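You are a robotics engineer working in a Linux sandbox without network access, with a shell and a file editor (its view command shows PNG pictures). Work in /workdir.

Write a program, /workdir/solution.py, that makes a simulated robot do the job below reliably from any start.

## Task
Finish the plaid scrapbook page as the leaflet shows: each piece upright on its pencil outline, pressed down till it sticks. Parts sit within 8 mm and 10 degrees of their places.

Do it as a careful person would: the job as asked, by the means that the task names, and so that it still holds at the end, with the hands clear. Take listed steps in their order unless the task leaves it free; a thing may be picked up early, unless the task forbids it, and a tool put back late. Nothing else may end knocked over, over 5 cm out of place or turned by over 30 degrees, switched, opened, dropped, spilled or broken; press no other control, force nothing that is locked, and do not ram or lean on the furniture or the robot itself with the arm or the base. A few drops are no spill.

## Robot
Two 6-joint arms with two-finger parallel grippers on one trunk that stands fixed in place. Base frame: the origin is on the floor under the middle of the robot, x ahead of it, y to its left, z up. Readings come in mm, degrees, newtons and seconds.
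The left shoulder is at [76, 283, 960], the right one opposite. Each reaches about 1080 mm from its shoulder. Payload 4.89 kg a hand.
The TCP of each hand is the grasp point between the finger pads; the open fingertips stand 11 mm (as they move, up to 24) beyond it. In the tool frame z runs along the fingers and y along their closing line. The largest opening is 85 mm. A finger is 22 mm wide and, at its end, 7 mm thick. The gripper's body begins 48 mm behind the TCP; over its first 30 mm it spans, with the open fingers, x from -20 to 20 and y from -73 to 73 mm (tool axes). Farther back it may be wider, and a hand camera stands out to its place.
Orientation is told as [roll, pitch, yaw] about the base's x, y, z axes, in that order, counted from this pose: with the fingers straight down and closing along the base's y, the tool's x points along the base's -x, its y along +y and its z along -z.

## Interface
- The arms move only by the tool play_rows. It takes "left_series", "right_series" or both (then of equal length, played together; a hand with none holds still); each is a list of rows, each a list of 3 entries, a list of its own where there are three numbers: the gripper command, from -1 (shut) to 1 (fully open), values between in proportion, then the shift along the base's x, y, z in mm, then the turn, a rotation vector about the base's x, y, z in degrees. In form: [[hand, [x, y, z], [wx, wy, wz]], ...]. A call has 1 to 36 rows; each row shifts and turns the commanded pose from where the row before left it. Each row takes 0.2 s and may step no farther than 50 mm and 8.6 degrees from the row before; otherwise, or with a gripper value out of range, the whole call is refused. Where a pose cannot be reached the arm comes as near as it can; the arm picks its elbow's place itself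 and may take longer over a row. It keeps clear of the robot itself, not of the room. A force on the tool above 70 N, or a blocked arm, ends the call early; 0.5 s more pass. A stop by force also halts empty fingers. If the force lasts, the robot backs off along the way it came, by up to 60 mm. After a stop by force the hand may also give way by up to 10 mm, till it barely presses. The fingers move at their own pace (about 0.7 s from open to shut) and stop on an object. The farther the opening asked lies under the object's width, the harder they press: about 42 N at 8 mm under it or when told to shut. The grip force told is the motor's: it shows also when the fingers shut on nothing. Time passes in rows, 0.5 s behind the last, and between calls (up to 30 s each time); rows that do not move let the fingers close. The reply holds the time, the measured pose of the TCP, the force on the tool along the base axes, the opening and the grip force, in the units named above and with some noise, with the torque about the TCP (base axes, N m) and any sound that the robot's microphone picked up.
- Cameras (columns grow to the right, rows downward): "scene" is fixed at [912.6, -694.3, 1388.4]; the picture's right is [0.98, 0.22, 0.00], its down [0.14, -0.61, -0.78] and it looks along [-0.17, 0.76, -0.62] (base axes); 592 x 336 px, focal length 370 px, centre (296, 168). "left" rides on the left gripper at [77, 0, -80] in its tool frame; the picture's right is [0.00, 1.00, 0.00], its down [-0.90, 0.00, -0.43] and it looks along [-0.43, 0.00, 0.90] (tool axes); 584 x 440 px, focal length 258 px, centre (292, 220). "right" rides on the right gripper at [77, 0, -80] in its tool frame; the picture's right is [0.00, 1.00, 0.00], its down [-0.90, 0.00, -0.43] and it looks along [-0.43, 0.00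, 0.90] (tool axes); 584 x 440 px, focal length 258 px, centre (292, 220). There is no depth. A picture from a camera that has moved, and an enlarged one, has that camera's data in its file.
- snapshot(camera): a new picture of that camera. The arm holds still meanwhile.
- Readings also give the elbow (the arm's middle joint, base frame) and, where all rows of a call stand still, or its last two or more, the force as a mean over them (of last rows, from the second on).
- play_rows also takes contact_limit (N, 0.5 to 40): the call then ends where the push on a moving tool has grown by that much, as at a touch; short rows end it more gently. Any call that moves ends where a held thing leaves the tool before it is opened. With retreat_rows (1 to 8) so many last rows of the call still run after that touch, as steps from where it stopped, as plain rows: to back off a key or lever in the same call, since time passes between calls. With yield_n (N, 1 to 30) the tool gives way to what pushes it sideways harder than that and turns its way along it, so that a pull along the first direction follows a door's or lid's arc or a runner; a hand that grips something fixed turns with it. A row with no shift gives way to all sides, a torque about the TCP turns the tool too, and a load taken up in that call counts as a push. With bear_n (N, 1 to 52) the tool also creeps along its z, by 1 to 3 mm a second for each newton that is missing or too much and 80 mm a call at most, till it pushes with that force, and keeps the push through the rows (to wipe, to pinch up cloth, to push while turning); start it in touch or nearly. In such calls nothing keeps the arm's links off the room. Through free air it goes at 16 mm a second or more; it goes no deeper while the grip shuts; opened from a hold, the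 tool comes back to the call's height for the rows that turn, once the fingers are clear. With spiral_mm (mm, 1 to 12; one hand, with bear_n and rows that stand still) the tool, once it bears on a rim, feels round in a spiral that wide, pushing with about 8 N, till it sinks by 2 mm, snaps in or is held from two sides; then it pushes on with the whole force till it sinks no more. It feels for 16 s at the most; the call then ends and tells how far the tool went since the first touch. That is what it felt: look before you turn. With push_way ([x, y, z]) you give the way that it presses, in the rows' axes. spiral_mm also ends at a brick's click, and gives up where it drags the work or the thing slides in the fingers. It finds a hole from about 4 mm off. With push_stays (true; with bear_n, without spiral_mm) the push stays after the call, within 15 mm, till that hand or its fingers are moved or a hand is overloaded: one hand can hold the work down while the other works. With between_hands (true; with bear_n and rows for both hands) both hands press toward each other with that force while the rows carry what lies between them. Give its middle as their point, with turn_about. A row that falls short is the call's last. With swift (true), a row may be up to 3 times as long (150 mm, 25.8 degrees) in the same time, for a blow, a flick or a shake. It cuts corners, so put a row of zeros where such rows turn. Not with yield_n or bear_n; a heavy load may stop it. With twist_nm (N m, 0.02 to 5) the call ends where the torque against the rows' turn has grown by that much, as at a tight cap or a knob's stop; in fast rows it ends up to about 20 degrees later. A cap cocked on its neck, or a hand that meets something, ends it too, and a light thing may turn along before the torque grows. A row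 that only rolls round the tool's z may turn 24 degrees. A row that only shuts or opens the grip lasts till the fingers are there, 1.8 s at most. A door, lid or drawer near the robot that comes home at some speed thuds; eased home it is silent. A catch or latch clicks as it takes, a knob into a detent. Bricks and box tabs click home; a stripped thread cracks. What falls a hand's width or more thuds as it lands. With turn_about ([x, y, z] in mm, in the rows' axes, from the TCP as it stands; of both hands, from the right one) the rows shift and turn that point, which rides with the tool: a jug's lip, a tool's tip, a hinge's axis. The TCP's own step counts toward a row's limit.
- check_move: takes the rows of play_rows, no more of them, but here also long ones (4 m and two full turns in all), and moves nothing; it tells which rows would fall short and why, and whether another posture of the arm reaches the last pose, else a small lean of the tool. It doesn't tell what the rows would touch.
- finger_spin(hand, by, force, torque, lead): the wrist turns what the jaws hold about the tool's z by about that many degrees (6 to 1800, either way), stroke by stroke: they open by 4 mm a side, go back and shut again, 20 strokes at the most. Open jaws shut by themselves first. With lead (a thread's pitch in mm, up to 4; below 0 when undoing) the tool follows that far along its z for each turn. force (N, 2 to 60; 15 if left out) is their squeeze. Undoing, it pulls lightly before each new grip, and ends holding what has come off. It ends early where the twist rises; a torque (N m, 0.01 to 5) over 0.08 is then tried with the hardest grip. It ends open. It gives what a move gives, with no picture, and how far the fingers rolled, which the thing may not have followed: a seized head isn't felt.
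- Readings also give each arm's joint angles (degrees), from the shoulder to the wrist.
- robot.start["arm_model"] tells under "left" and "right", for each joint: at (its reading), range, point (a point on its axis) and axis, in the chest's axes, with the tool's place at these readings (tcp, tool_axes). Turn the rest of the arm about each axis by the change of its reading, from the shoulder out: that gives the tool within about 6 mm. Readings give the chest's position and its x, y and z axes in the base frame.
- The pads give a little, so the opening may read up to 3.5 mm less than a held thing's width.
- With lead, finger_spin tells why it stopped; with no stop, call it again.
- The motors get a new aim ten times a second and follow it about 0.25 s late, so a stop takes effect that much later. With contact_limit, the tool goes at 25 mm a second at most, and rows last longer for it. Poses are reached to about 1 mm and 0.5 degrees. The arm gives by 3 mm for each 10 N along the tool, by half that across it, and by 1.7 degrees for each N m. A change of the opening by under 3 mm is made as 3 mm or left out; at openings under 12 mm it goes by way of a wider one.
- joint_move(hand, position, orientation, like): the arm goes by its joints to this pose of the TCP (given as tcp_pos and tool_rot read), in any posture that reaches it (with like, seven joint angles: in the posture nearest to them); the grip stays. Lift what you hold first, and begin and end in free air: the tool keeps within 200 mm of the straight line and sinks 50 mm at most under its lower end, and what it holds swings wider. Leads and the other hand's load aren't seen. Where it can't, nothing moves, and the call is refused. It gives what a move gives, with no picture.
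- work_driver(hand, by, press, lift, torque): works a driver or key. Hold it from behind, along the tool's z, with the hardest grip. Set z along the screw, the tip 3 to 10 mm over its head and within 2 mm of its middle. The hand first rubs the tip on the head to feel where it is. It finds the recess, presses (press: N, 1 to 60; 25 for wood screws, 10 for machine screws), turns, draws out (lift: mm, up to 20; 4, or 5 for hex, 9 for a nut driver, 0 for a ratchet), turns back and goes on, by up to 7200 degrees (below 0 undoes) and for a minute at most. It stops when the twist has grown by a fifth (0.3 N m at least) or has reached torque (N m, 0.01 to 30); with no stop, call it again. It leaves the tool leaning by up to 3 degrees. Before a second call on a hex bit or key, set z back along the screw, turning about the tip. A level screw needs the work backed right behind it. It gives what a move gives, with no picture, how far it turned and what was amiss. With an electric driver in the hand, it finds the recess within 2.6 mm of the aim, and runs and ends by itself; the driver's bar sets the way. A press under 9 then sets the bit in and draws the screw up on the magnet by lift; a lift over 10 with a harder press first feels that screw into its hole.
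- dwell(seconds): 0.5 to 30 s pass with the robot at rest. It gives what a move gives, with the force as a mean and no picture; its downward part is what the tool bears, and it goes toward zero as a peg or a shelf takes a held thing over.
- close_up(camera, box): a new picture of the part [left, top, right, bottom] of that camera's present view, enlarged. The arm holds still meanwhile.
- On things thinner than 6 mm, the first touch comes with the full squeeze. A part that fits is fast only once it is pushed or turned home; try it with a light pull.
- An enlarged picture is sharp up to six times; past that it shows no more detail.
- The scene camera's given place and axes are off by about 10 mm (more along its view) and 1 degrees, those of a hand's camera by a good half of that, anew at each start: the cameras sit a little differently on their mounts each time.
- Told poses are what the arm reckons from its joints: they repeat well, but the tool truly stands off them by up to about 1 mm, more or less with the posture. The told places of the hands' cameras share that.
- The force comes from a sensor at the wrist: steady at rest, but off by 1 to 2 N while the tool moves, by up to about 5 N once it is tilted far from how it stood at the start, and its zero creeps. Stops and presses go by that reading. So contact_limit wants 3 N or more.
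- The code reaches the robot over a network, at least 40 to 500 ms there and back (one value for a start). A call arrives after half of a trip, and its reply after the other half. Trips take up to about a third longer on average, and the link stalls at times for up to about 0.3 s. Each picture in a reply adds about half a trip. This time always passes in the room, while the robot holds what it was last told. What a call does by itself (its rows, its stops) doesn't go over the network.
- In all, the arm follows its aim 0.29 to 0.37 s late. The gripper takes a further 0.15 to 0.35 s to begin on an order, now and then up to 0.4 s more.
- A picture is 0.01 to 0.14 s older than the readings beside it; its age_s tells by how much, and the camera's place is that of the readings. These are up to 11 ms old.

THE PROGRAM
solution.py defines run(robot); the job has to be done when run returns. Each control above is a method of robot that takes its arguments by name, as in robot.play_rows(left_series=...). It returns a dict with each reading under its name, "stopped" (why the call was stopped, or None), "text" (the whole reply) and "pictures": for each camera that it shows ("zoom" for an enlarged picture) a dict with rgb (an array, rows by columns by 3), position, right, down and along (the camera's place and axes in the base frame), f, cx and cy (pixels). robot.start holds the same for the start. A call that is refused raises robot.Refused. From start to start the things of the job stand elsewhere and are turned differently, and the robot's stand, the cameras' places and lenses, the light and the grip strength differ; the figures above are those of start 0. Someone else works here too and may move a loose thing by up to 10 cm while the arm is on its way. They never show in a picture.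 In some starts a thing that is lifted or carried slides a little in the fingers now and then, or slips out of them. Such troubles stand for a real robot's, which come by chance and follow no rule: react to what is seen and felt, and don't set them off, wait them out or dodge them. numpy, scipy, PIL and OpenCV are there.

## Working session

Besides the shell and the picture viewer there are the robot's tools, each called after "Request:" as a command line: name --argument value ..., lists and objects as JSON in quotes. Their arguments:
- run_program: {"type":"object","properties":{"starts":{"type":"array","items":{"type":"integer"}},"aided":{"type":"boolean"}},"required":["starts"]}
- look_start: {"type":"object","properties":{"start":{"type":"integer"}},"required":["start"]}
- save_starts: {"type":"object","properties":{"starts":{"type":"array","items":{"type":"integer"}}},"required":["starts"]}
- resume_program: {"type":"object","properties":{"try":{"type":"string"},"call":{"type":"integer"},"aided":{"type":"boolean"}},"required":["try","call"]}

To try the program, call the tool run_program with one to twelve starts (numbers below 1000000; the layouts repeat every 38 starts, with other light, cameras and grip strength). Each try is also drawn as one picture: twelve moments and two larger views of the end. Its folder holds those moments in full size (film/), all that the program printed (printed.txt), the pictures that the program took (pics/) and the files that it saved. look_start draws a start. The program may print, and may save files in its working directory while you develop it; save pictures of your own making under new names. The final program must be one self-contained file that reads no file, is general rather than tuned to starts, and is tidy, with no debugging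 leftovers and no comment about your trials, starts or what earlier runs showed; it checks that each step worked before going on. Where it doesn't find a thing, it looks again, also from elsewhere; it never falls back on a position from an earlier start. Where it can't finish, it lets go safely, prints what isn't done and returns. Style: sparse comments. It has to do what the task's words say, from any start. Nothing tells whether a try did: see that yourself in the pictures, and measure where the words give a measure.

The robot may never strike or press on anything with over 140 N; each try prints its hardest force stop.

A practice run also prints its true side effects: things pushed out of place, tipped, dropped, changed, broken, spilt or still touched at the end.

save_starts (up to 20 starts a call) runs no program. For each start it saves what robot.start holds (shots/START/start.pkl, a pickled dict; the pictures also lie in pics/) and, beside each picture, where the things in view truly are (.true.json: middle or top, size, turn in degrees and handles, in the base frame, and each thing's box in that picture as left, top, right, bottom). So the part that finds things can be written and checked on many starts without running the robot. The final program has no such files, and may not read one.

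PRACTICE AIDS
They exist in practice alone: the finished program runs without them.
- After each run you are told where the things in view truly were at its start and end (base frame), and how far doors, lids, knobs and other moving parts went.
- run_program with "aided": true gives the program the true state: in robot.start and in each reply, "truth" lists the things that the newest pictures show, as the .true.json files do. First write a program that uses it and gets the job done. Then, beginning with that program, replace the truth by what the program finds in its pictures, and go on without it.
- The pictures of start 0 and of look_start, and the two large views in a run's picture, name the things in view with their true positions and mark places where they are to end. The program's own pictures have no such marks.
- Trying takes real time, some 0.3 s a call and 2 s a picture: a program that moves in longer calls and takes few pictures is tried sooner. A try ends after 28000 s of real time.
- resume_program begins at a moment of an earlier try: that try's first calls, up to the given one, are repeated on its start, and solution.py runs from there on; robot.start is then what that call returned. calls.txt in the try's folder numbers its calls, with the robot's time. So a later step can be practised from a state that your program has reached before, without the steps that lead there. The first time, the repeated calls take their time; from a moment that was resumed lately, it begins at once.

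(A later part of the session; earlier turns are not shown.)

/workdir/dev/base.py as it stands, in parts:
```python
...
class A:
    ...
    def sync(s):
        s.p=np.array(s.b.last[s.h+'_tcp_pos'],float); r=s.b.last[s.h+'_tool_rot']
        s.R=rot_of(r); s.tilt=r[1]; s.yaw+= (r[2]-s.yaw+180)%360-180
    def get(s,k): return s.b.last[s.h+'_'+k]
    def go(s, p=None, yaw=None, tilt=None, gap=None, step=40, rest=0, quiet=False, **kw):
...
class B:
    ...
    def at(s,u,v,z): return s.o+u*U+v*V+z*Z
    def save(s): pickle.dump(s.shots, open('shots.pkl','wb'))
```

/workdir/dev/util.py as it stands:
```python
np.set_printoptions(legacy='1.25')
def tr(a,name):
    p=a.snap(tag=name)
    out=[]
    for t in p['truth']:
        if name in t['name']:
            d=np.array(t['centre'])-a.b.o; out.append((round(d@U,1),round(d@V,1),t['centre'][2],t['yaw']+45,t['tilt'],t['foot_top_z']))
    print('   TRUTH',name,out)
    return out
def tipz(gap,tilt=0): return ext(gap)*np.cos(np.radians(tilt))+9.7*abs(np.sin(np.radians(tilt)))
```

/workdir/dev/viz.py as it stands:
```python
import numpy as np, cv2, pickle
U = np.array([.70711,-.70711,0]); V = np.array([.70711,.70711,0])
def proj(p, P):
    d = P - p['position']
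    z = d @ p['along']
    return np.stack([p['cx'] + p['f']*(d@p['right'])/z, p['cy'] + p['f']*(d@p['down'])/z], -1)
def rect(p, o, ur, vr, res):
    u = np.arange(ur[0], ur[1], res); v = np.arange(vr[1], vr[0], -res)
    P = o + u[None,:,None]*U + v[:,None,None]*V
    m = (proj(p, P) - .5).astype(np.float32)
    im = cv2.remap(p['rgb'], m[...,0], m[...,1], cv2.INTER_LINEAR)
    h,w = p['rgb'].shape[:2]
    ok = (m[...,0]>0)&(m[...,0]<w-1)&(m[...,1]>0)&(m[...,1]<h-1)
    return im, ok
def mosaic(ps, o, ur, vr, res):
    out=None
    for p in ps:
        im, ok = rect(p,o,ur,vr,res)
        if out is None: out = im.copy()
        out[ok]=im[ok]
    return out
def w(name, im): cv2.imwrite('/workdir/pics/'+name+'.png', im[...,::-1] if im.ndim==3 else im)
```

View /workdir/pics/a.png

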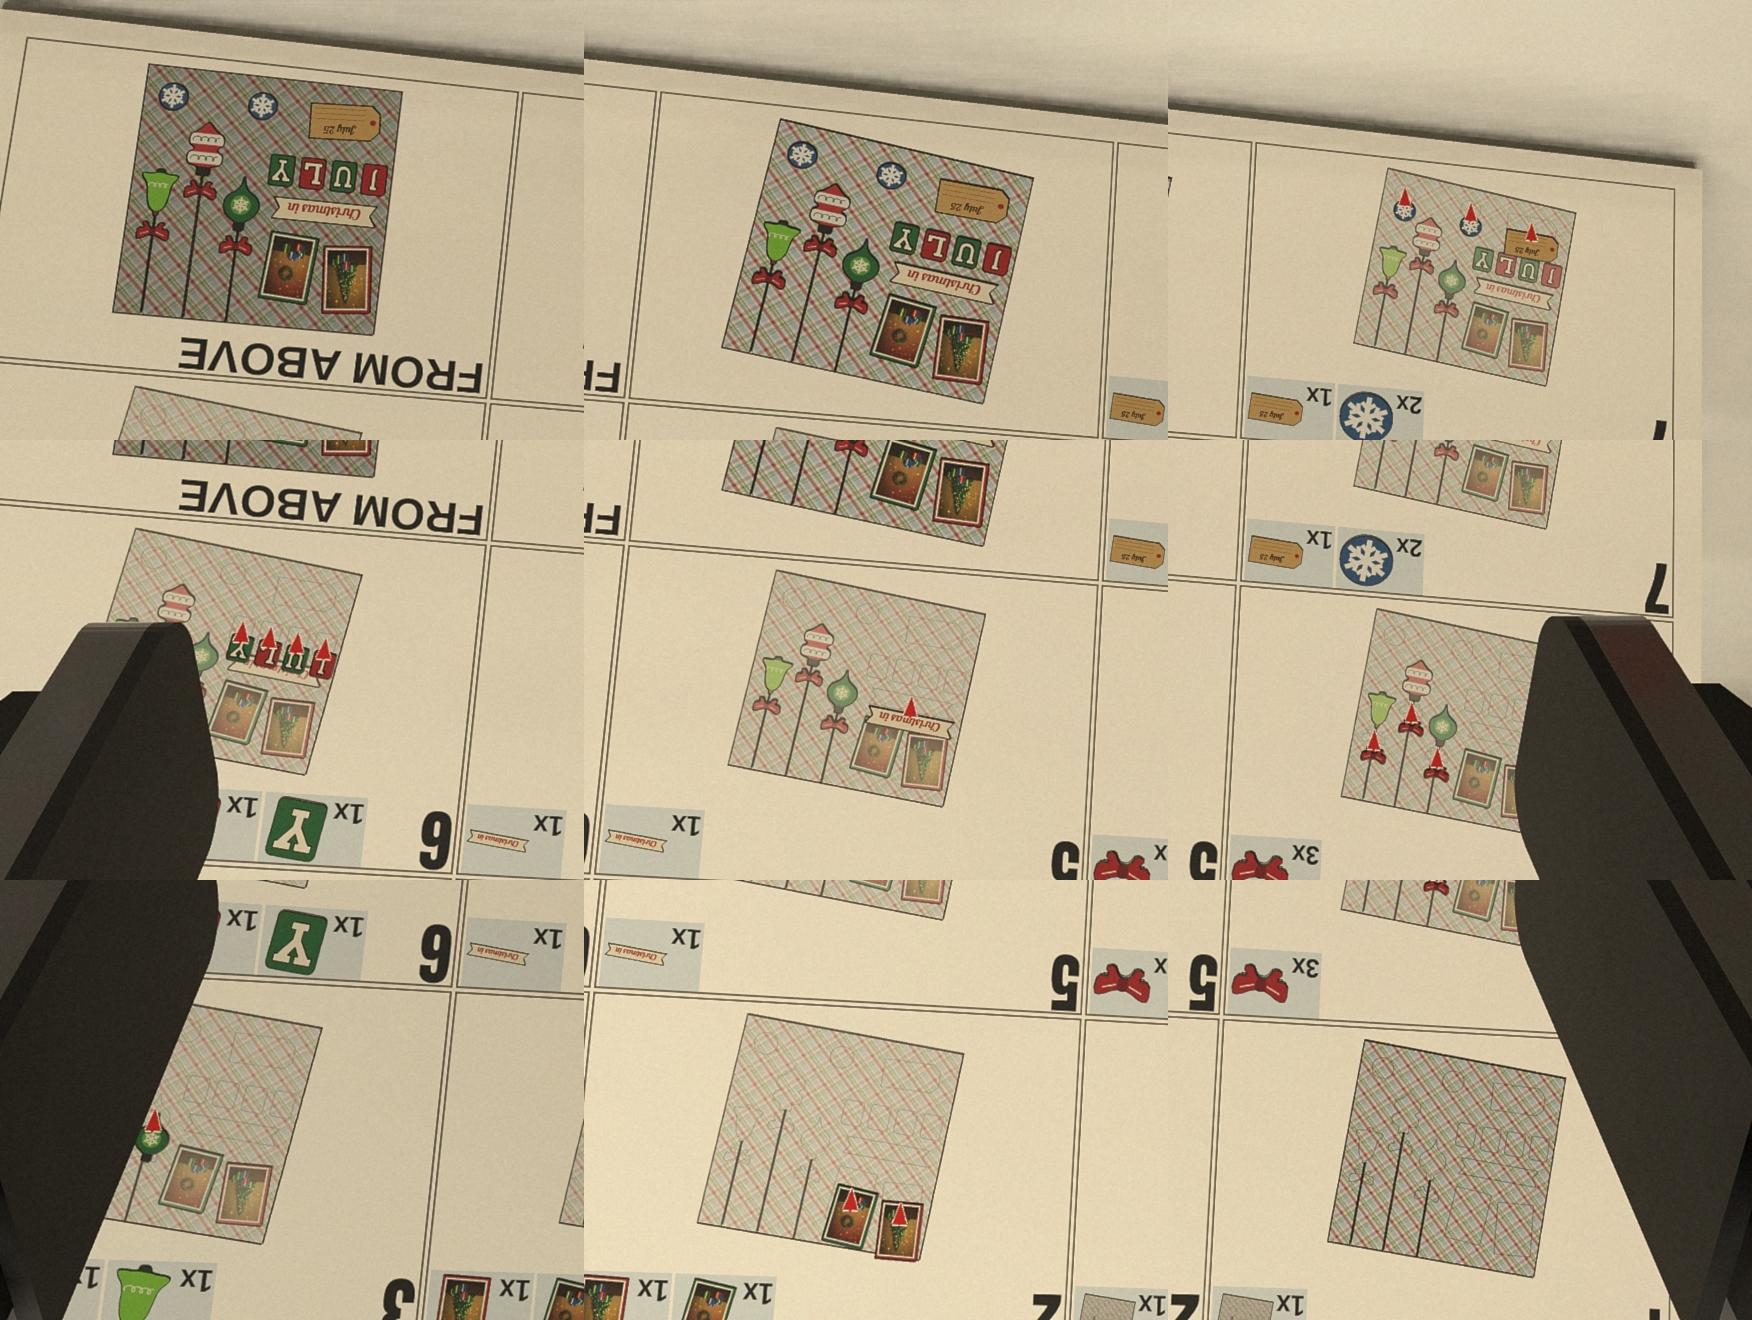

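```bash
cd /workdir; python3 - <<'E'
import pickle,sys
sys.path.insert(0,'dev')
from viz import *
S=pickle.load(open(f'runs/010_start0/shots.pkl','rb'))
print([(i,s['tag']) for i,s in enumerate(S)])
o=np.array([1008,-74,747.5])-300*U-110*V
ims=[]
for i,s in enumerate(S):
    im,ok=rect(s,o,(-190,-10),(20,180),.4)
    im[~ok]=0
    for u in (-152.5,): cv2.line(im,(int((u+190)/.4),0),(int((u+190)/.4),400),(255,0,255),1)
    cv2.putText(im,str(i),(10,30),0,1,(255,255,0),2)
    ims.append(im)
ims+= [ims[0]*0]*(9-len(ims))
w('a',np.vstack([np.hstack(ims[i:i+3]) for i in (0,3,6)]))
E
cut -c1-230 runs/009_start0/printed.txt | grep -v "^right" | head -70
```

```text
[(0, 'snapshot'), (1, 'snapshot'), (2, 'snapshot'), (3, 'snapshot'), (4, 'snapshot'), (5, 'snapshot'), (6, 'bauble'), (7, 'bauble'), (8, 'bauble')]
   TRUTH snapshot [(-370.3, 74.6, 755.0, 0.0, 0, [753.0, 758.0]), (-369.6, -70.3, 755.0, 0.0, 0, [753.0, 758.0])]
left t 7.8 to [509.5 375.  773.7] 45 0 -> [509.1, 375.6, 773.9] [0.0, 0.1, 45.2] F [-0.1, 0.1, 0.1] gap 56.6 20.2  []
   TRUTH snapshot [(-112.9, 87.4, 784.0, 5.0, 0, [781.0, 787.0]), (-369.6, -70.3, 755.0, 0.0, 0, [753.0, 758.0])]
left t 16.0 to [700.4 202.5 764.2] 50 0 -> [700.4, 202.6, 768.8] [-0.1, -0.1, 49.8] F [-0.8, 0.4, 0.8] gap 56.6 20.2 stopped in row 7 (left hand): the force on the tool changed by as much []
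   TRUTH snapshot [(-112.9, 87.4, 751.0, 5.0, 0, [748.0, 753.0]), (-369.6, -70.3, 755.0, 0.0, 0, [753.0, 758.0])]
PRESS 5
left t 23.9 to [700.1 202.  778.2] 49.8 -0.1 -> [700.4, 201.5, 776.0] [0.0, 0.1, 49.8] F [-1.3, 0.6, 5.3] gap 0.0 31.6  []
left t 30.0 to [700.4 202.5 768.7] 49.8 0.0 -> [701.2, 203.0, 768.7] [0.0, 0.0, 49.8] F [0.0, 0.3, 0.3] gap 56.6 20.1  []
left t 32.3 to [700.4 202.5 773.7] 49.8 0.0 -> [701.0, 203.1, 773.7] [0.0, 0.0, 49.8] F [-0.4, 0.5, -0.9] gap 56.6 20.1  []
   TRUTH snapshot [(-112.9, 87.4, 755.0, 5.0, 0, [753.0, 758.0]), (-369.6, -70.3, 755.0, 0.0, 0, [753.0, 758.0])]
PRESS 8
left t 42.1 to [700.1 202.  778.2] 49.8 0.1 -> [700.3, 201.6, 776.1] [0.0, 0.1, 49.8] F [-2.7, 0.9, 9.2] gap 0.0 31.7  []
left t 48.0 to [700.4 202.5 768.7] 49.8 0.1 -> [700.9, 202.5, 768.7] [0.1, 0.1, 49.8] F [0.6, 0.2, 0.1] gap 56.6 19.9  []
left t 50.4 to [700.4 202.5 773.7] 49.8 0.1 -> [700.9, 202.4, 774.0] [0.1, 0.1, 49.8] F [-0.3, 0.2, -0.6] gap 56.6 19.6  []
   TRUTH snapshot [(-112.9, 87.4, 756.0, 5.0, 0, [753.0, 758.0]), (-369.6, -70.3, 755.0, 0.0, 0, [753.0, 758.0])]
PRESS 12
left t 60.9 to [700.1 202.  778.2] 49.8 0.1 -> [700.9, 202.3, 776.2] [0.0, 0.1, 49.8] F [-3.2, 1.0, 11.5] gap 0.0 32.2  []
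left t 67.0 to [700.4 202.5 768.7] 49.8 0.1 -> [700.9, 202.1, 769.2] [0.1, 0.1, 49.8] F [0.4, -0.7, 2.4] gap 56.6 19.8  []
left t 69.4 to [700.4 202.5 773.7] 49.8 0.1 -> [700.9, 202.2, 773.5] [0.1, 0.1, 49.8] F [-0.1, 0.5, -0.2] gap 56.6 20.1  []
   TRUTH snapshot [(-112.2, 88.1, 755.0, 5.0, 0, [752.0, 757.0]), (-369.6, -70.3, 755.0, 0.0, 0, [753.0, 758.0])]
PRESS 16
left t 79.3 to [700.1 202.  778.2] 49.8 0.1 -> [700.3, 201.9, 775.9] [-0.1, -0.1, 49.8] F [-4.0, 1.4, 15.8] gap 0.0 31.7  []
left t 85.2 to [700.4 202.5 768.7] 49.8 -0.1 -> [700.3, 202.6, 768.7] [0.0, -0.1, 49.8] F [0.2, 0.5, 0.0] gap 57.4 20.3  []
left t 87.5 to [700.4 202.5 773.7] 49.8 -0.1 -> [700.3, 202.6, 773.3] [0.0, -0.1, 49.8] F [0.3, -0.1, -0.7] gap 57.4 20.0  []
   TRUTH snapshot [(-112.9, 87.4, 755.0, 5.0, 0, [753.0, 758.0]), (-369.6, -70.3, 755.0, 0.0, 0, [753.0, 758.0])]
PRESS 20
left t 97.5 to [700.1 202.  778.2] 49.8 -0.1 -> [700.3, 202.4, 776.1] [-0.1, -0.1, 49.7] F [-5.0, 1.3, 19.8] gap 0.0 32.1  []
left t 103.1 to [700.4 202.5 768.7] 49.8 -0.1 -> [700.3, 202.6, 768.9] [0.0, -0.1, 49.8] F [-0.2, 0.2, 0.8] gap 57.4 20.4  []
left t 105.5 to [700.4 202.5 773.7] 49.8 -0.1 -> [700.3, 202.6, 773.7] [0.0, -0.1, 49.8] F [0.1, 0.2, -0.4] gap 57.4 20.2  []
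   TRUTH snapshot [(-112.9, 87.4, 755.0, 5.0, 0, [753.0, 758.0]), (-369.6, -70.3, 755.0, 0.0, 0, [753.0, 758.0])]
PRESS 30
left t 115.9 to [700.1 202.  778.2] 49.8 -0.1 -> [700.3, 202.3, 776.0] [-0.1, -0.1, 49.7] F [-7.9, 2.3, 30.8] gap 0.0 31.6  []
left t 121.8 to [700.4 202.5 768.7] 49.8 -0.1 -> [700.8, 202.6, 769.8] [0.0, -0.1, 49.8] F [-1.0, 0.5, 3.3] gap 57.4 18.8  []
left t 122.8 to [700.4 202.5 773.7] 49.8 -0.1 -> [700.8, 202.6, 769.8] [0.0, -0.1, 49.8] F [0.5, 0.5, 0.5] gap 56.6 18.7 stopped in row 2 (left hand): the force on the tool changed by as much []
   TRUTH snapshot [(-112.2, 88.1, 750.0, 5.0, 0, [748.0, 753.0]), (-369.6, -70.3, 755.0, 0.0, 0, [753.0, 758.0])]
left t 126.2 to [700.8 202.6 781.8] 49.8 -0.1 -> [700.8, 202.4, 781.3] [0.0, -0.1, 49.8] F [0.1, 0.5, -0.3] gap 56.6 18.1  []
   TRUTH snapshot [(-112.2, 88.1, 762.0, 5.0, 0, [759.0, 765.0]), (-369.6, -70.3, 755.0, 0.0, 0, [753.0, 758.0])]
left t 129.9 to [700.4 202.5 764.2] 49.8 -0.1 -> [701.0, 202.5, 770.0] [0.0, 0.0, 49.8] F [-0.1, 0.5, 1.1] gap 56.6 18.4 stopped in row 14 (left hand): the force on the tool changed by as muc []
left t 131.3 to [701.  202.5 770. ] 49.8 0.0 -> [701.0, 202.5, 770.0] [0.0, 0.0, 49.8] F [0.1, 0.2, 0.4] gap 61.6 0.1  []
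   TRUTH snapshot [(-112.2, 88.1, 750.0, 5.0, 0, [748.0, 753.0]), (-369.6, -70.3, 755.0, 0.0, 0, [753.0, 758.0])]
   TRUTH bell [(-269.9, -105.0, 755.0, 0.0, 0, [753.0, 758.0])]
left t 138.4 to [438.8 162.9 776.4] 45 0 -> [438.9, 162.1, 776.7] [0.1, 0.3, 45.2] F [-0.1, -0.2, 0.1] gap 42.2 20.5  []
   TRUTH bell [(121.1, 4.6, 781.0, 1.0, 0, [779.0, 784.0])]
left t 148.0 to [791.6 -35.8 766.9] 45 0 -> [792.5, -36.5, 771.5] [0.1, 0.3, 45.2] F [0.1, 0.1, 1.2] gap 42.2 20.3 stopped in row 8 (left hand): the force on the tool changed by as much []
   TRUTH bell [(121.1, 4.6, 750.0, 1.0, 0, [748.0, 753.0])]
PRESS 5
left t 156.5 to [807.  -22.  778.2] 45.2 0.3 -> [806.6, -22.1, 776.1] [0.1, 0.2, 45.2] F [-0.8, 0.8, 4.3] gap 0.0 32.1  []
left t 162.8 to [791.6 -35.8 771.4] 45.3 -0.1 -> [792.4, -35.3, 771.2] [-0.2, -0.1, 45.3] F [0.0, 0.4, 0.7] gap 42.2 20.1  []
left t 165.2 to [791.6 -35.8 776.4] 45.3 -0.1 -> [792.1, -35.6, 775.8] [-0.2, -0.1, 45.3] F [0.3, 0.6, -0.5] gap 42.2 20.8  []
   TRUTH bell [(120.4, 3.9, 755.0, 1.0, 0, [753.0, 758.0])]
PRESS 8
left t 174.7 to [807.  -22.  778.2] 45.3 0.0 -> [806.9, -22.0, 775.8] [0.4, 0.0, 45.3] F [-2.2, 1.8, 7.5] gap 0.0 31.7  []
left t 180.4 to [791.6 -35.8 771.4] 45.2 0.1 -> [791.8, -36.5, 772.0] [0.4, -0.1, 45.2] F [0.2, 1.0, 2.4] gap 42.2 19.7  []
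left t 182.0 to [791.6 -35.8 776.4] 45.2 0.1 -> [791.8, -36.6, 774.9] [0.2, -0.1, 45.2] F [0.2, 0.5, 3.1] gap 36.1 0.7 stopped in row 5 (left hand): the force on the tool changed by as much []
   TRUTH bell [(117.6, 5.3, 750.0, 0.0, 0, [748.0, 753.0])]
left t 185.4 to [791.8 -36.6 786.9] 45.2 -0.1 -> [791.4, -36.4, 785.0] [-0.2, 0.2, 45.2] F [-0.2, 0.6, -0.3] gap 38.8 0.0  []
   TRUTH bell [(118.3, 4.6, 751.0, 0.0, 0, [748.0, 753.0])]
left t 188.9 to [791.6 -35.8 766.9] 45.2 -0.1 -> [791.8, -36.4, 774.6] [-0.1, 0.2, 45.2] F [-0.3, -0.1, 0.5] gap 38.8 0.0 stopped in row 13 (left hand): the force on the tool changed by as muc []
left t 190.7 to [791.8 -36.4 774.6] 45.2 0.2 -> [791.8, -36.4, 774.7] [-0.1, 0.2, 45.2] F [0.1, 0.4, 0.0] gap 46.7 0.1  []
   TRUTH bell [(118.3, 4.6, 751.0, 0.0, 0, [748.0, 753.0])]
   TRUTH bow [(-199.9, 99.4, 755.0, 0.0, 0, [753.0, 758.0]), (-199.9, -1.0, 755.0, 0.0, 0, [753.0, 758.0]), (-199.9, -100.0, 755.0, 0.0, 0, [753.0, 758.0])]
left t 198.6 to [650.2 275.3 776.9] 45 0 -> [649.8, 275.4, 776.8] [0.0, -0.1, 45.1] F [-0.1, 0.2, 0.6] gap 37.6 19.8  []
   TRUTH bow [(22.1, 58.4, 781.0, 0.0, 1, [778.0, 784.0]), (-199.9, -1.0, 755.0, 0.0, 0, [753.0, 758.0]), (-199.9, -100.0, 755.0, 0.0, 0, [753.0, 758.0])]
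left t 206.8 to [778.2  89.3 767.4] 45 0 -> [778.0, 89.3, 771.6] [0.0, -0.1, 45.1] F [0.3, 0.2, 0.8] gap 37.6 19.7 stopped in row 8 (left hand): the force on the tool changed by as much []
   TRUTH bow [(22.1, 58.4, 751.0, 0.0, 1, [748.0, 753.0]), (-199.9, -1.0, 755.0, 0.0, 0, [753.0, 758.0]), (-199.9, -100.0, 755.0, 0.0, 0, [753.0, 758.0])]
PRESS 5
left t 214.9 to [775.   86.  778.2] 45.1 -0.1 -> [775.3, 86.6, 776.1] [0.0, 0.0, 45.1] F [-1.2, 0.9, 4.4] gap 0.0 31.8  []
left t 221.0 to [778.2  89.3 771.9] 45.1 0.0 -> [778.2, 88.8, 772.0] [0.1, 0.0, 45.1] F [0.0, 0.3, 0.1] gap 37.6 19.4  []
left t 223.4 to [778.2  89.3 776.9] 45.1 0.0 -> [778.3, 88.9, 776.5] [0.1, 0.0, 45.1] F [0.0, 0.6, 0.2] gap 37.6 19.8  []
   TRUTH bow [(22.1, 58.4, 755.0, 0.0, 0, [753.0, 758.0]), (-199.9, -1.0, 755.0, 0.0, 0, [753.0, 758.0]), (-199.9, -100.0, 755.0, 0.0, 0, [753.0, 758.0])]
```

View /workdir/pics/a.png

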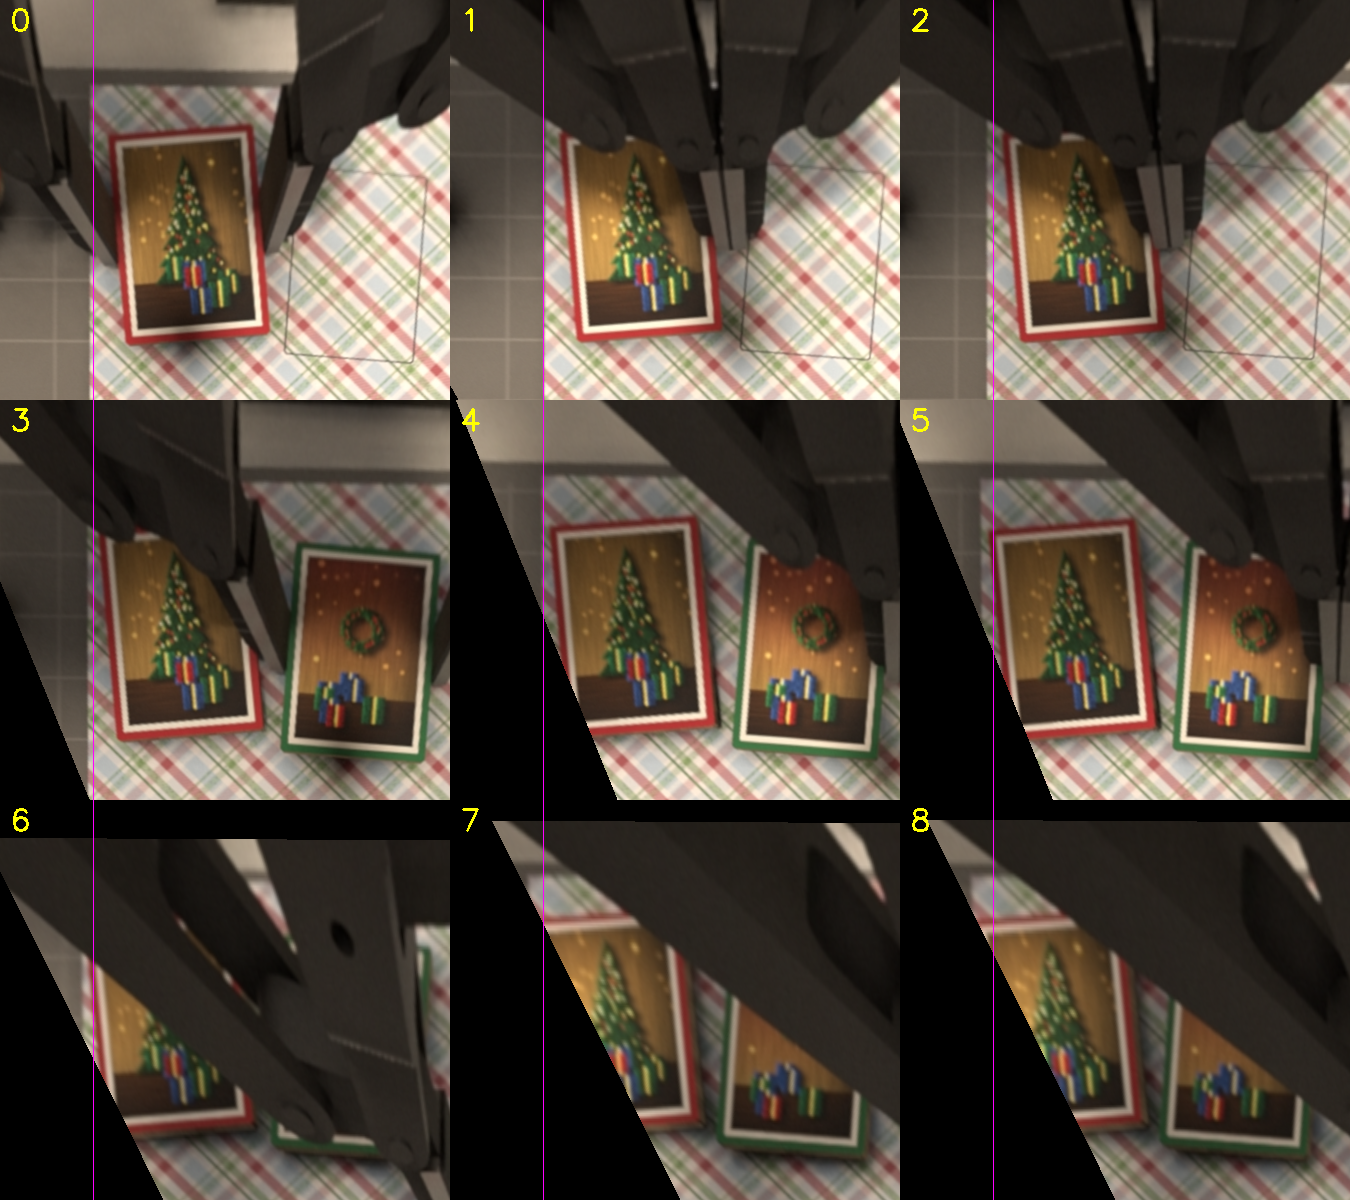

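```bash
cd /workdir; cat > dev/ik.py <<'E'
import numpy as np
from scipy.spatial.transform import Rotation as Rot
R0 = np.diag([-1., 1., -1.])
U = np.array([.70711,-.70711,0]); V = np.array([.70711,.70711,0]); Z=np.array([0,0,1.])
def att(yaw,tilt): return Rot.from_euler('xyz',[0,tilt,yaw],degrees=True).as_matrix()@R0
def ik(side,p,R):
    W=p-242.2*R[:,2]-[60,420*side,960]
    th=np.arctan2(W[1],W[0])+side*np.arcsin(134/np.hypot(*W[:2]))
    n=np.array([-np.sin(th),np.cos(th),0]); a=np.cross(R[:,2],n); a/=np.linalg.norm(a)
    J=W-100*a+134*side*n
    return 817-np.linalg.norm(J), np.degrees(np.arctan2(R[:,1]@a,-R[:,0]@a)), J+[60,420*side,960]
def ext(gap): return np.sqrt(57.5**2-(gap/2-5.5)**2)-33
if __name__=='__main__':
    print(ik(1,np.array([597.5,345.8,988.4]),att(0,0)), 817-np.hypot(426,270.6))
    for ban in [(1008,-74),(972,-110),(972,-39),(1008,-145),(1008,-286),(972,-180),(1008,-216)]:
        o=np.array([*ban,747.5])-300*U-110*V
        print('stand',ban)
        for name,(u,v),opts in [('banner',(300,110),[(135,0),(135,-25),(135,-45),(-45,-45)]),('L',(400,20),[(135,0),(-135,0)]),('J',(335,20),[(135,0),(-135,0)]),('Y',(270,20),[(135,0),(-135,0)]),('disc',(398,-85),[(135,0),(-135,0)])]:
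            out=[]
            for side in (1,-1):
                for yaw,off in opts:
                    for t in (0,15,25,35,45,55):
                        R=att(yaw,t); s,c=np.sin(np.radians(t)),np.cos(np.radians(t)); d=-np.array([np.cos(np.radians(yaw)),np.sin(np.radians(yaw)),0])
                        p=o+(u+off)*U+v*V+Z*(5+ext(30)*c+9.7*s)-d*(ext(30)-10)*s
                        m,j6,J=ik(side,p,R)
                        if m>8 and abs(j6)<172: out.append(f"{'L' if side>0 else 'R'} y{yaw} o{off} t{t} m{m:.0f} j{j6:.0f}"); break
            print('  ',name,out)
E
python3 dev/ik.py
cat > dev/e7.py <<'E'
def run(robot):
    b=B(robot); L,R=b.L,b.Rt
    R.go([400,-330,1100],0,0,quiet=True)
    a=L
    def pick(src,W,z=10.5,yaw=45):
        a.go(b.at(*src,60),yaw,0,gap=W+12,quiet=True); a.sync()
        a.go(b.at(*src,z-(5.3 if z>6 else 4.2)+tipz(W)),yaw,0,step=15,rest=1,quiet=True)
        a.go(gap=W-(4 if z>6 else 10),rest=1,quiet=True)
    def put(dst,ang,W):
        a.go(a.p+25*Z,step=10,quiet=True)
        a.go(b.at(*dst,50),45+ang,step=25,rest=1,quiet=True)
        a.go(b.at(*dst,tipz(W)+5),step=10,quiet=True)
        a.go(b.at(*dst,tipz(W)-3),step=1,contact_limit=3)
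        a.go(gap=W+5,rest=1,quiet=True)
        a.go(b.at(*dst,50),quiet=True)
    def press(at,F,rows=5):
        a.go(b.at(*at,45),gap=0,quiet=True); a.go(rest=2,quiet=True); a.sync()
        a.go(b.at(*at,5+24.2+1.5),step=8,quiet=True)
        r=a.go(rest=rows,bear_n=F,quiet=True); a.sync()
        print('PRESS',F,rows,a.get('wrist_force'))
        a.go(b.at(*at,60),quiet=True); a.sync()
    def pull(n=7):
        out=[]
        for i in range(n):
            r=a.go(a.p+Z*(1 if i else 0),rest=3,quiet=True); F=r['left_mean force']
            out.append((round(a.get('tcp_pos')[2]-747.5,1),round(F[2],1)))
            if F[2]<-16: break
        print('PULL',out,a.get('finger_gap')); return F[2]
    pick((-370,-70),57); put((-60,10),0,57); tr(a,'snapshot')
    R.go(b.at(90,-50,60),-45,0,gap=0,quiet=True); R.go(rest=2,quiet=True); R.sync()
    R.go(b.at(90,-50,24.2+1.5),step=8,quiet=True)
    R.go(rest=5,bear_n=45,push_stays=True)
    press((-60,10),25); pick((-60,10),57,5); f=pull(); tr(a,'snapshot')
    if f<-2:
        a.go(a.p-5*Z,quiet=True); a.go(gap=65,rest=1,quiet=True); a.go(a.p+40*Z,quiet=True)
        pick((-370,75),57); dst,ang=(-113,88),5
    else: dst,ang=(-43,80),-4
    put(dst,ang,57); tr(a,'snapshot')
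    for F in (0,1.5,2.5,4,7,20):
        if F: press(dst,F)
        pick(dst,57,5,45+ang); f=pull()
        a.go(b.at(*dst,tipz(57)+1),step=2,rest=1,quiet=True); a.go(gap=63,rest=1,quiet=True); a.go(b.at(*dst,50),quiet=True); tr(a,'snapshot')
    R.sync(); R.go(R.p+60*Z,quiet=True); R.sync(); R.go([400,-330,1100],0,0,quiet=True)
    def tilted(name,src,dst,off,yaw,t,W):
        s=np.sin(np.radians(t)); d=-np.array([np.cos(np.radians(yaw)),np.sin(np.radians(yaw)),0])
        rel=off*U+Z*(tipz(W,t)-5.5)-d*(ext(W)-10)*s; z=att(yaw,t)[:,2]
        a.go(b.at(0,0,150),yaw,t,gap=W+14,quiet=True); a.sync()
        p=b.at(*src,10.5)+rel
        a.go(p-45*z,yaw,t,rest=2); tr(a,name)
        a.go(p,step=10,rest=2); a.go(gap=W-4,rest=1); tr(a,name)
        a.go(p-35*z,step=8,quiet=True)
        p=b.at(*dst,5)+rel
        a.go(p+20*Z,step=25,rest=1); tr(a,name)
        a.go(p+4*Z,step=8,quiet=True); a.go(p-4*Z,step=1,contact_limit=3)
        a.go(gap=W+6,rest=1,quiet=True); a.go(a.p+50*Z,quiet=True); tr(a,name)
    tilted('banner',(300,110),(-77,-20),-45,135,35,26)
    a.go(a.p+100*Z,quiet=True); a.go([400,330,1100],0,0,quiet=True)
    a=R
    tilted('letter l',(400,20),(-57,-68),0,-135,25,29)
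    a.go(b.at(0,0,150),gap=85,quiet=True)
    b.save()
E
cat dev/base.py dev/util.py dev/e7.py > solution.py
```

```text
(np.float64(312.49816220990834), np.float64(6.437904369839575), array([ 483.10567444,  467.74235638, 1230.6       ])) 312.3215280993254
stand (1008, -74)
   banner ['L y135 o0 t55 m9 j-161', 'L y135 o-25 t45 m24 j-158', 'L y135 o-45 t35 m24 j-155']
   L ['R y135 o0 t35 m12 j-129', 'R y-135 o0 t25 m33 j138']
   J ['R y135 o0 t15 m10 j-125', 'R y-135 o0 t15 m37 j141']
   Y ['L y135 o0 t35 m37 j-160', 'R y135 o0 t0 m10 j-124', 'R y-135 o0 t0 m10 j146']
   disc ['R y135 o0 t0 m35 j-135', 'R y-135 o0 t0 m35 j135']
stand (972, -110)
   banner ['L y135 o0 t45 m17 j-161', 'L y135 o-25 t35 m21 j-158', 'L y135 o-45 t25 m12 j-156', 'R y135 o0 t35 m14 j-121', 'R y135 o-25 t25 m12 j-120', 'R y135 o-45 t25 m19 j-118']
   L ['R y135 o0 t15 m25 j-130', 'R y-135 o0 t15 m43 j136']
   J ['L y135 o0 t55 m13 j-168', 'R y135 o0 t0 m24 j-129', 'R y-135 o0 t0 m24 j141']
   Y ['L y135 o0 t25 m19 j-162', 'R y135 o0 t0 m56 j-126', 'R y-135 o0 t0 m56 j144']
   disc ['R y135 o0 t0 m76 j-137', 'R y-135 o0 t0 m76 j133']
stand (972, -39)
   banner ['L y135 o0 t35 m29 j-155', 'L y135 o-25 t25 m24 j-153', 'L y135 o-45 t25 m43 j-152']
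   L ['R y135 o0 t25 m21 j-125', 'R y-135 o0 t15 m30 j140']
   J ['L y135 o0 t35 m22 j-160', 'R y135 o0 t15 m32 j-122', 'R y-135 o0 t15 m63 j144']
   Y ['L y135 o0 t15 m21 j-157', 'R y135 o0 t0 m31 j-121', 'R y-135 o0 t0 m31 j149']
   disc ['L y135 o0 t55 m9 j-170', 'R y135 o0 t0 m64 j-132', 'R y-135 o0 t0 m64 j138']
stand (1008, -145)
   banner ['L y135 o-45 t45 m12 j-161', 'R y135 o-25 t45 m11 j-124', 'R y135 o-45 t35 m12 j-121']
   L ['R y135 o0 t25 m18 j-132', 'R y-135 o0 t15 m12 j133']
   J ['R y135 o0 t15 m32 j-129', 'R y-135 o0 t15 m51 j136']
   Y ['L y135 o0 t45 m18 j-165', 'R y135 o0 t0 m31 j-129', 'R y-135 o0 t0 m31 j141']
   disc ['R y135 o0 t0 m43 j-139', 'R y-135 o0 t0 m43 j131']
stand (1008, -286)
   banner ['R y135 o0 t25 m26 j-133', 'R y135 o-25 t15 m19 j-132', 'R y135 o-45 t15 m30 j-131']
   L ['R y135 o0 t15 m15 j-142', 'R y-135 o0 t15 m16 j124']
   J ['R y135 o0 t0 m15 j-141', 'R y-135 o0 t0 m15 j129']
   Y ['R y135 o0 t0 m57 j-138', 'R y-135 o0 t0 m57 j132']
   disc ['R y135 o0 t0 m43 j-148', 'R y-135 o0 t0 m43 j122']
stand (972, -180)
   banner ['L y135 o-25 t55 m15 j-166', 'L y135 o-45 t45 m25 j-163', 'R y135 o0 t15 m13 j-126', 'R y135 o-25 t15 m25 j-125', 'R y135 o-45 t15 m33 j-124']
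   L ['R y135 o0 t15 m39 j-135', 'R y-135 o0 t15 m51 j131']
   J ['R y135 o0 t0 m39 j-134', 'R y-135 o0 t0 m39 j136']
   Y ['L y135 o0 t45 m27 j-167', 'R y135 o0 t0 m75 j-131', 'R y-135 o0 t0 m75 j139']
   disc ['R y135 o0 t0 m81 j-142', 'R y-135 o0 t0 m81 j128']
stand (1008, -216)
   banner ['R y135 o0 t35 m21 j-129', 'R y135 o-25 t25 m19 j-127', 'R y135 o-45 t15 m11 j-126']
   L ['R y135 o0 t15 m9 j-137', 'R y-135 o0 t15 m16 j129']
   J ['R y135 o0 t0 m8 j-136', 'R y-135 o0 t0 m8 j134']
   Y ['R y135 o0 t0 m47 j-133', 'R y-135 o0 t0 m47 j137']
   disc ['R y135 o0 t0 m46 j-144', 'R y-135 o0 t0 m46 j126']
```

Request:
run_program --starts '[0]' --aided true

```text
start 0: the program ran to its end; ended at 285 s after 180 calls; force stops 0; side effects: none; picture: runs/011_start0/film.png
truly, at the start (base frame, mm): chipboard bauble middle [601.0, 325.0, 755.0], turned -45.0 degrees; striped ornament middle [527.0, 251.0, 755.0], turned -45.0 degrees; chipboard bell middle [453.0, 177.0, 755.0], turned -45.0 degrees; chipboard bow middle [647.0, 272.0, 755.0], turned -45.0 degrees; chipboard bow middle [576.0, 201.0, 755.0], turned -45.0 degrees; chipboard bow middle [505.0, 131.0, 755.0], turned -45.0 degrees; matted snapshot middle [509.0, 375.0, 755.0], turned -45.0 degrees; matted snapshot middle [407.0, 272.0, 755.0], turned -45.0 degrees; title banner middle [1008.0, -74.0, 755.0], turned -45.0 degrees; letter j tile middle [969.0, -163.0, 755.0], turned -45.0 degrees; letter u tile middle [877.0, -71.0, 755.0], turned -45.0 degrees; letter l tile middle [1015.0, -209.0, 755.0], turned -45.0 degrees; letter y tile middle [923.0, -117.0, 755.0], turned -45.0 degrees; date tag middle [824.0, -166.0, 755.0], turned -45.0 degrees; snowflake disc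 middle [891.0, -233.0, 755.0], turned -45.0 degrees; snowflake disc middle [939.0, -281.0, 755.0], turned -45.0 degrees
truly, at the end (base frame, mm): chipboard bauble middle [601.0, 325.0, 755.0], turned -45.0 degrees; striped ornament middle [527.0, 251.0, 755.0], turned -45.0 degrees; chipboard bell middle [453.0, 177.0, 755.0], turned -45.0 degrees; chipboard bow middle [647.0, 272.0, 755.0], turned -45.0 degrees; chipboard bow middle [576.0, 201.0, 755.0], turned -45.0 degrees; chipboard bow middle [506.0, 131.0, 755.0], turned -45.0 degrees; matted snapshot middle [509.0, 375.0, 755.0], turned -45.0 degrees; matted snapshot middle [745.0, 148.0, 750.0], turned -49.0 degrees; title banner middle [650.0, 100.0, 750.0], turned -45.0 degrees; letter j tile middle [969.0, -162.0, 755.0], turned -45.0 degrees; letter u tile middle [877.0, -71.0, 755.0], turned -45.0 degrees; letter l tile middle [630.0, 53.0, 750.0], turned -45.0 degrees; letter y tile middle [923.0, -117.0, 755.0], turned -45.0 degrees; date tag middle [824.0, -166.0, 755.0], turned -45.0 degrees; snowflake disc middle [891.0, -233.0, 755.0], turned -45.0 degrees; snowflake disc middle [939.0, -281.0, 755.0], turned -45.0 degrees
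(-370.3, 74.6, 755.0, 0.0, 0, [753.0, 758.0]), (-42.9, 82.4, 750.0, -4.0, 0, [748.0, 753.0])]
PRESS 7 5 [-0.4, 0.8, 6.8]
PULL [(21.2, 3.0), (21.2, 1.8), (21.2, 0.9), (22.9, 0.1), (23.6, -0.1), (24.4, -0.2), (25.0, -0.4)] 56.6
   TRUTH snapshot [(-370.3, 74.6, 755.0, 0.0, 0, [753.0, 758.0]), (-42.9, 81.0, 750.0, -4.0, 0, [748.0, 753.0])]
PRESS 20 5 [-6.2, 1.5, 19.8]
PULL [(20.0, 1.2), (21.4, 0.1), (22.3, -0.1), (22.8, -0.1), (23.7, 0.2), (24.9, -0.2), (26.1, 0.3)] 56.6
   TRUTH snapshot [(-370.3, 74.6, 755.0, 0.0, 0, [753.0, 758.0]), (-42.2, 81.7, 750.0, -4.0, 0, [748.0, 753.0])]
left t 233.5 to [952.2 -18.2 814.6] 135 35 -> [951.4, -18.6, 814.9] [0.0, 35.3, 135.1] F [0.8, 0.5, 1.2] gap 39.9 0.0  []
   TRUTH banner [(300.0, 110.0, 755.0, 0.0, 0, [753.0, 758.0])]
left t 235.9 to [970.5 -36.5 777.7] 135 35 -> [970.0, -36.6, 778.3] [0.0, 35.3, 135.1] F [0.8, 0.4, 0.9] gap 39.9 0.1  []
left t 237.5 to [970.5 -36.5 777.7] 135 35 -> [970.0, -37.5, 778.4] [0.0, 35.3, 134.5] F [0.6, 0.8, 1.2] gap 25.8 20.2  []
   TRUTH banner [(300.0, 110.0, 756.0, 0.0, 0, [753.0, 758.0])]
left t 243.6 to [612.  138.2 792.2] 135 35 -> [612.3, 136.7, 792.0] [0.0, 35.0, 134.7] F [1.4, 0.0, 0.7] gap 25.8 19.8  []
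   TRUTH banner [(-76.2, -20.1, 769.0, 0.0, 0, [766.0, 771.0])]
left t 246.7 to [612.  138.2 768.2] 135 35 -> [612.4, 136.5, 773.7] [0.0, 35.1, 134.7] F [0.9, 0.2, 1.3] gap 25.8 20.0 stopped in row 5 (left hand): the force on the tool changed by as much []
   TRUTH banner [(-76.2, -20.1, 750.0, 0.0, 0, [748.0, 753.0])]
right t 265.3 to [ 997.5 -225.9  818.9] -135 25 -> [997.4, -224.7, 819.0] [0.3, 24.9, -134.7] F [0.4, -0.2, 0.3] gap 42.9 0.0  []
   TRUTH letter l [(399.7, 20.2, 755.0, 0.0, 0, [753.0, 758.0])]
right t 267.8 to [1010.9 -212.5  778.2] -135 25 -> [1010.8, -211.7, 778.2] [0.3, 24.9, -134.7] F [0.5, 0.0, 0.8] gap 42.9 0.1  []
right t 270.0 to [1010.9 -212.5  778.2] -135 25 -> [1010.7, -211.7, 778.3] [0.3, 24.9, -134.7] F [0.5, 0.0, 0.9] gap 28.9 20.6  []
   TRUTH letter l [(399.7, 20.2, 756.0, 0.0, 0, [753.0, 758.0])]
right t 276.9 to [625.6  48.5 792.7] -135 25 -> [625.6, 49.2, 792.0] [0.1, 24.6, -134.8] F [0.5, -0.4, 0.2] gap 28.9 20.2  []
   TRUTH letter l [(-57.1, -67.5, 769.0, 0.0, 1, [767.0, 772.0])]
right t 280.1 to [625.6  48.5 768.7] -135 25 -> [625.8, 49.2, 774.3] [0.1, 24.6, -134.8] F [0.4, -0.3, 1.1] gap 28.9 20.0 stopped in row 5 (right hand): the force on the tool changed by as muc []
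   TRUTH letter l [(-57.1, -67.5, 750.0, 0.0, 0, [748.0, 753.0])]
```

```bash
cd /workdir; cut -c1-220 runs/011_start0/printed.txt | head -32
```

```text
left t 15.9 to [682.7 109.8 764.2] 45 0 -> [683.1, 110.0, 767.0] [-0.2, 0.3, 44.9] F [0.5, -0.2, 0.8] gap 56.6 20.2 stopped in row 8 (left hand): the force on the tool changed by as much []
   TRUTH snapshot [(-370.3, 74.6, 755.0, 0.0, 0, [753.0, 758.0]), (-59.9, 8.9, 750.0, 0.0, 0, [748.0, 753.0])]
right t 27.7 to [746.4 -38.6 773.2] -44.9 0.1 -> [746.4, -38.2, 771.4] [0.3, -0.1, -44.9] F [-13.2, -4.4, 45.0] gap 0.0 31.4  []
PRESS 25 5 [-7.5, 2.8, 27.0]
PULL [(21.3, 3.1), (21.3, 1.1), (22.4, -0.2), (23.0, -0.5), (23.8, -0.5), (25.7, -0.5), (26.2, -0.6)] 57.4
   TRUTH snapshot [(-370.3, 74.6, 755.0, 0.0, 0, [753.0, 758.0]), (-59.9, 11.7, 755.0, 0.0, 0, [753.0, 758.0])]
left t 57.9 to [744.2 147.3 764.2] 41 0 -> [744.6, 146.8, 768.9] [-0.2, 0.3, 41.0] F [0.5, 0.4, 0.2] gap 57.4 36.2 stopped in row 6 (left hand): the force on the tool changed by as much []
   TRUTH snapshot [(-370.3, 74.6, 755.0, 0.0, 0, [753.0, 758.0]), (-41.5, 82.4, 750.0, -4.0, 0, [748.0, 753.0])]
PULL [(20.9, 1.0), (21.8, 0.2), (23.3, -0.1), (24.1, -0.5), (24.8, -0.4), (25.6, -0.5), (26.9, -0.3)] 57.4
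   TRUTH snapshot [(-370.3, 74.6, 755.0, 0.0, 0, [753.0, 758.0]), (-42.2, 83.1, 750.0, -4.0, 0, [748.0, 753.0])]
PRESS 1.5 5 [1.8, 0.3, 2.7]
PULL [(22.0, 0.9), (22.0, 1.0), (22.8, 0.0), (24.2, -0.3), (24.9, -0.5), (26.3, -0.4), (27.1, -0.3)] 56.6
   TRUTH snapshot [(-370.3, 74.6, 755.0, 0.0, 0, [753.0, 758.0]), (-42.9, 82.4, 750.0, -4.0, 0, [748.0, 753.0])]
PRESS 2.5 5 [1.4, 0.4, 2.7]
PULL [(20.6, 1.2), (21.2, 0.4), (21.8, 0.4), (22.6, 0.1), (24.0, -0.4), (24.9, -0.5), (26.3, -0.4)] 56.6
   TRUTH snapshot [(-370.3, 74.6, 755.0, 0.0, 0, [753.0, 758.0]), (-42.2, 81.7, 750.0, -4.0, 0, [748.0, 753.0])]
PRESS 4 5 [1.9, 0.2, 3.1]
PULL [(21.0, 1.1), (21.8, 0.1), (22.5, -0.0), (23.4, -0.4), (24.5, -0.3), (25.2, -0.4), (26.6, -0.3)] 56.6
   TRUTH snapshot [(-370.3, 74.6, 755.0, 0.0, 0, [753.0, 758.0]), (-42.9, 82.4, 750.0, -4.0, 0, [748.0, 753.0])]
PRESS 7 5 [-0.4, 0.8, 6.8]
PULL [(21.2, 3.0), (21.2, 1.8), (21.2, 0.9), (22.9, 0.1), (23.6, -0.1), (24.4, -0.2), (25.0, -0.4)] 56.6
   TRUTH snapshot [(-370.3, 74.6, 755.0, 0.0, 0, [753.0, 758.0]), (-42.9, 81.0, 750.0, -4.0, 0, [748.0, 753.0])]
PRESS 20 5 [-6.2, 1.5, 19.8]
PULL [(20.0, 1.2), (21.4, 0.1), (22.3, -0.1), (22.8, -0.1), (23.7, 0.2), (24.9, -0.2), (26.1, 0.3)] 56.6
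   TRUTH snapshot [(-370.3, 74.6, 755.0, 0.0, 0, [753.0, 758.0]), (-42.2, 81.7, 750.0, -4.0, 0, [748.0, 753.0])]
left t 233.5 to [952.2 -18.2 814.6] 135 35 -> [951.4, -18.6, 814.9] [0.0, 35.3, 135.1] F [0.8, 0.5, 1.2] gap 39.9 0.0  []
   TRUTH banner [(300.0, 110.0, 755.0, 0.0, 0, [753.0, 758.0])]
left t 235.9 to [970.5 -36.5 777.7] 135 35 -> [970.0, -36.6, 778.3] [0.0, 35.3, 135.1] F [0.8, 0.4, 0.9] gap 39.9 0.1  []
left t 237.5 to [970.5 -36.5 777.7] 135 35 -> [970.0, -37.5, 778.4] [0.0, 35.3, 134.5] F [0.6, 0.8, 1.2] gap 25.8 20.2  []
   TRUTH banner [(300.0, 110.0, 756.0, 0.0, 0, [753.0, 758.0])]
left t 243.6 to [612.  138.2 792.2] 135 35 -> [612.3, 136.7, 792.0] [0.0, 35.0, 134.7] F [1.4, 0.0, 0.7] gap 25.8 19.8  []
   TRUTH banner [(-76.2, -20.1, 769.0, 0.0, 0, [766.0, 771.0])]
```

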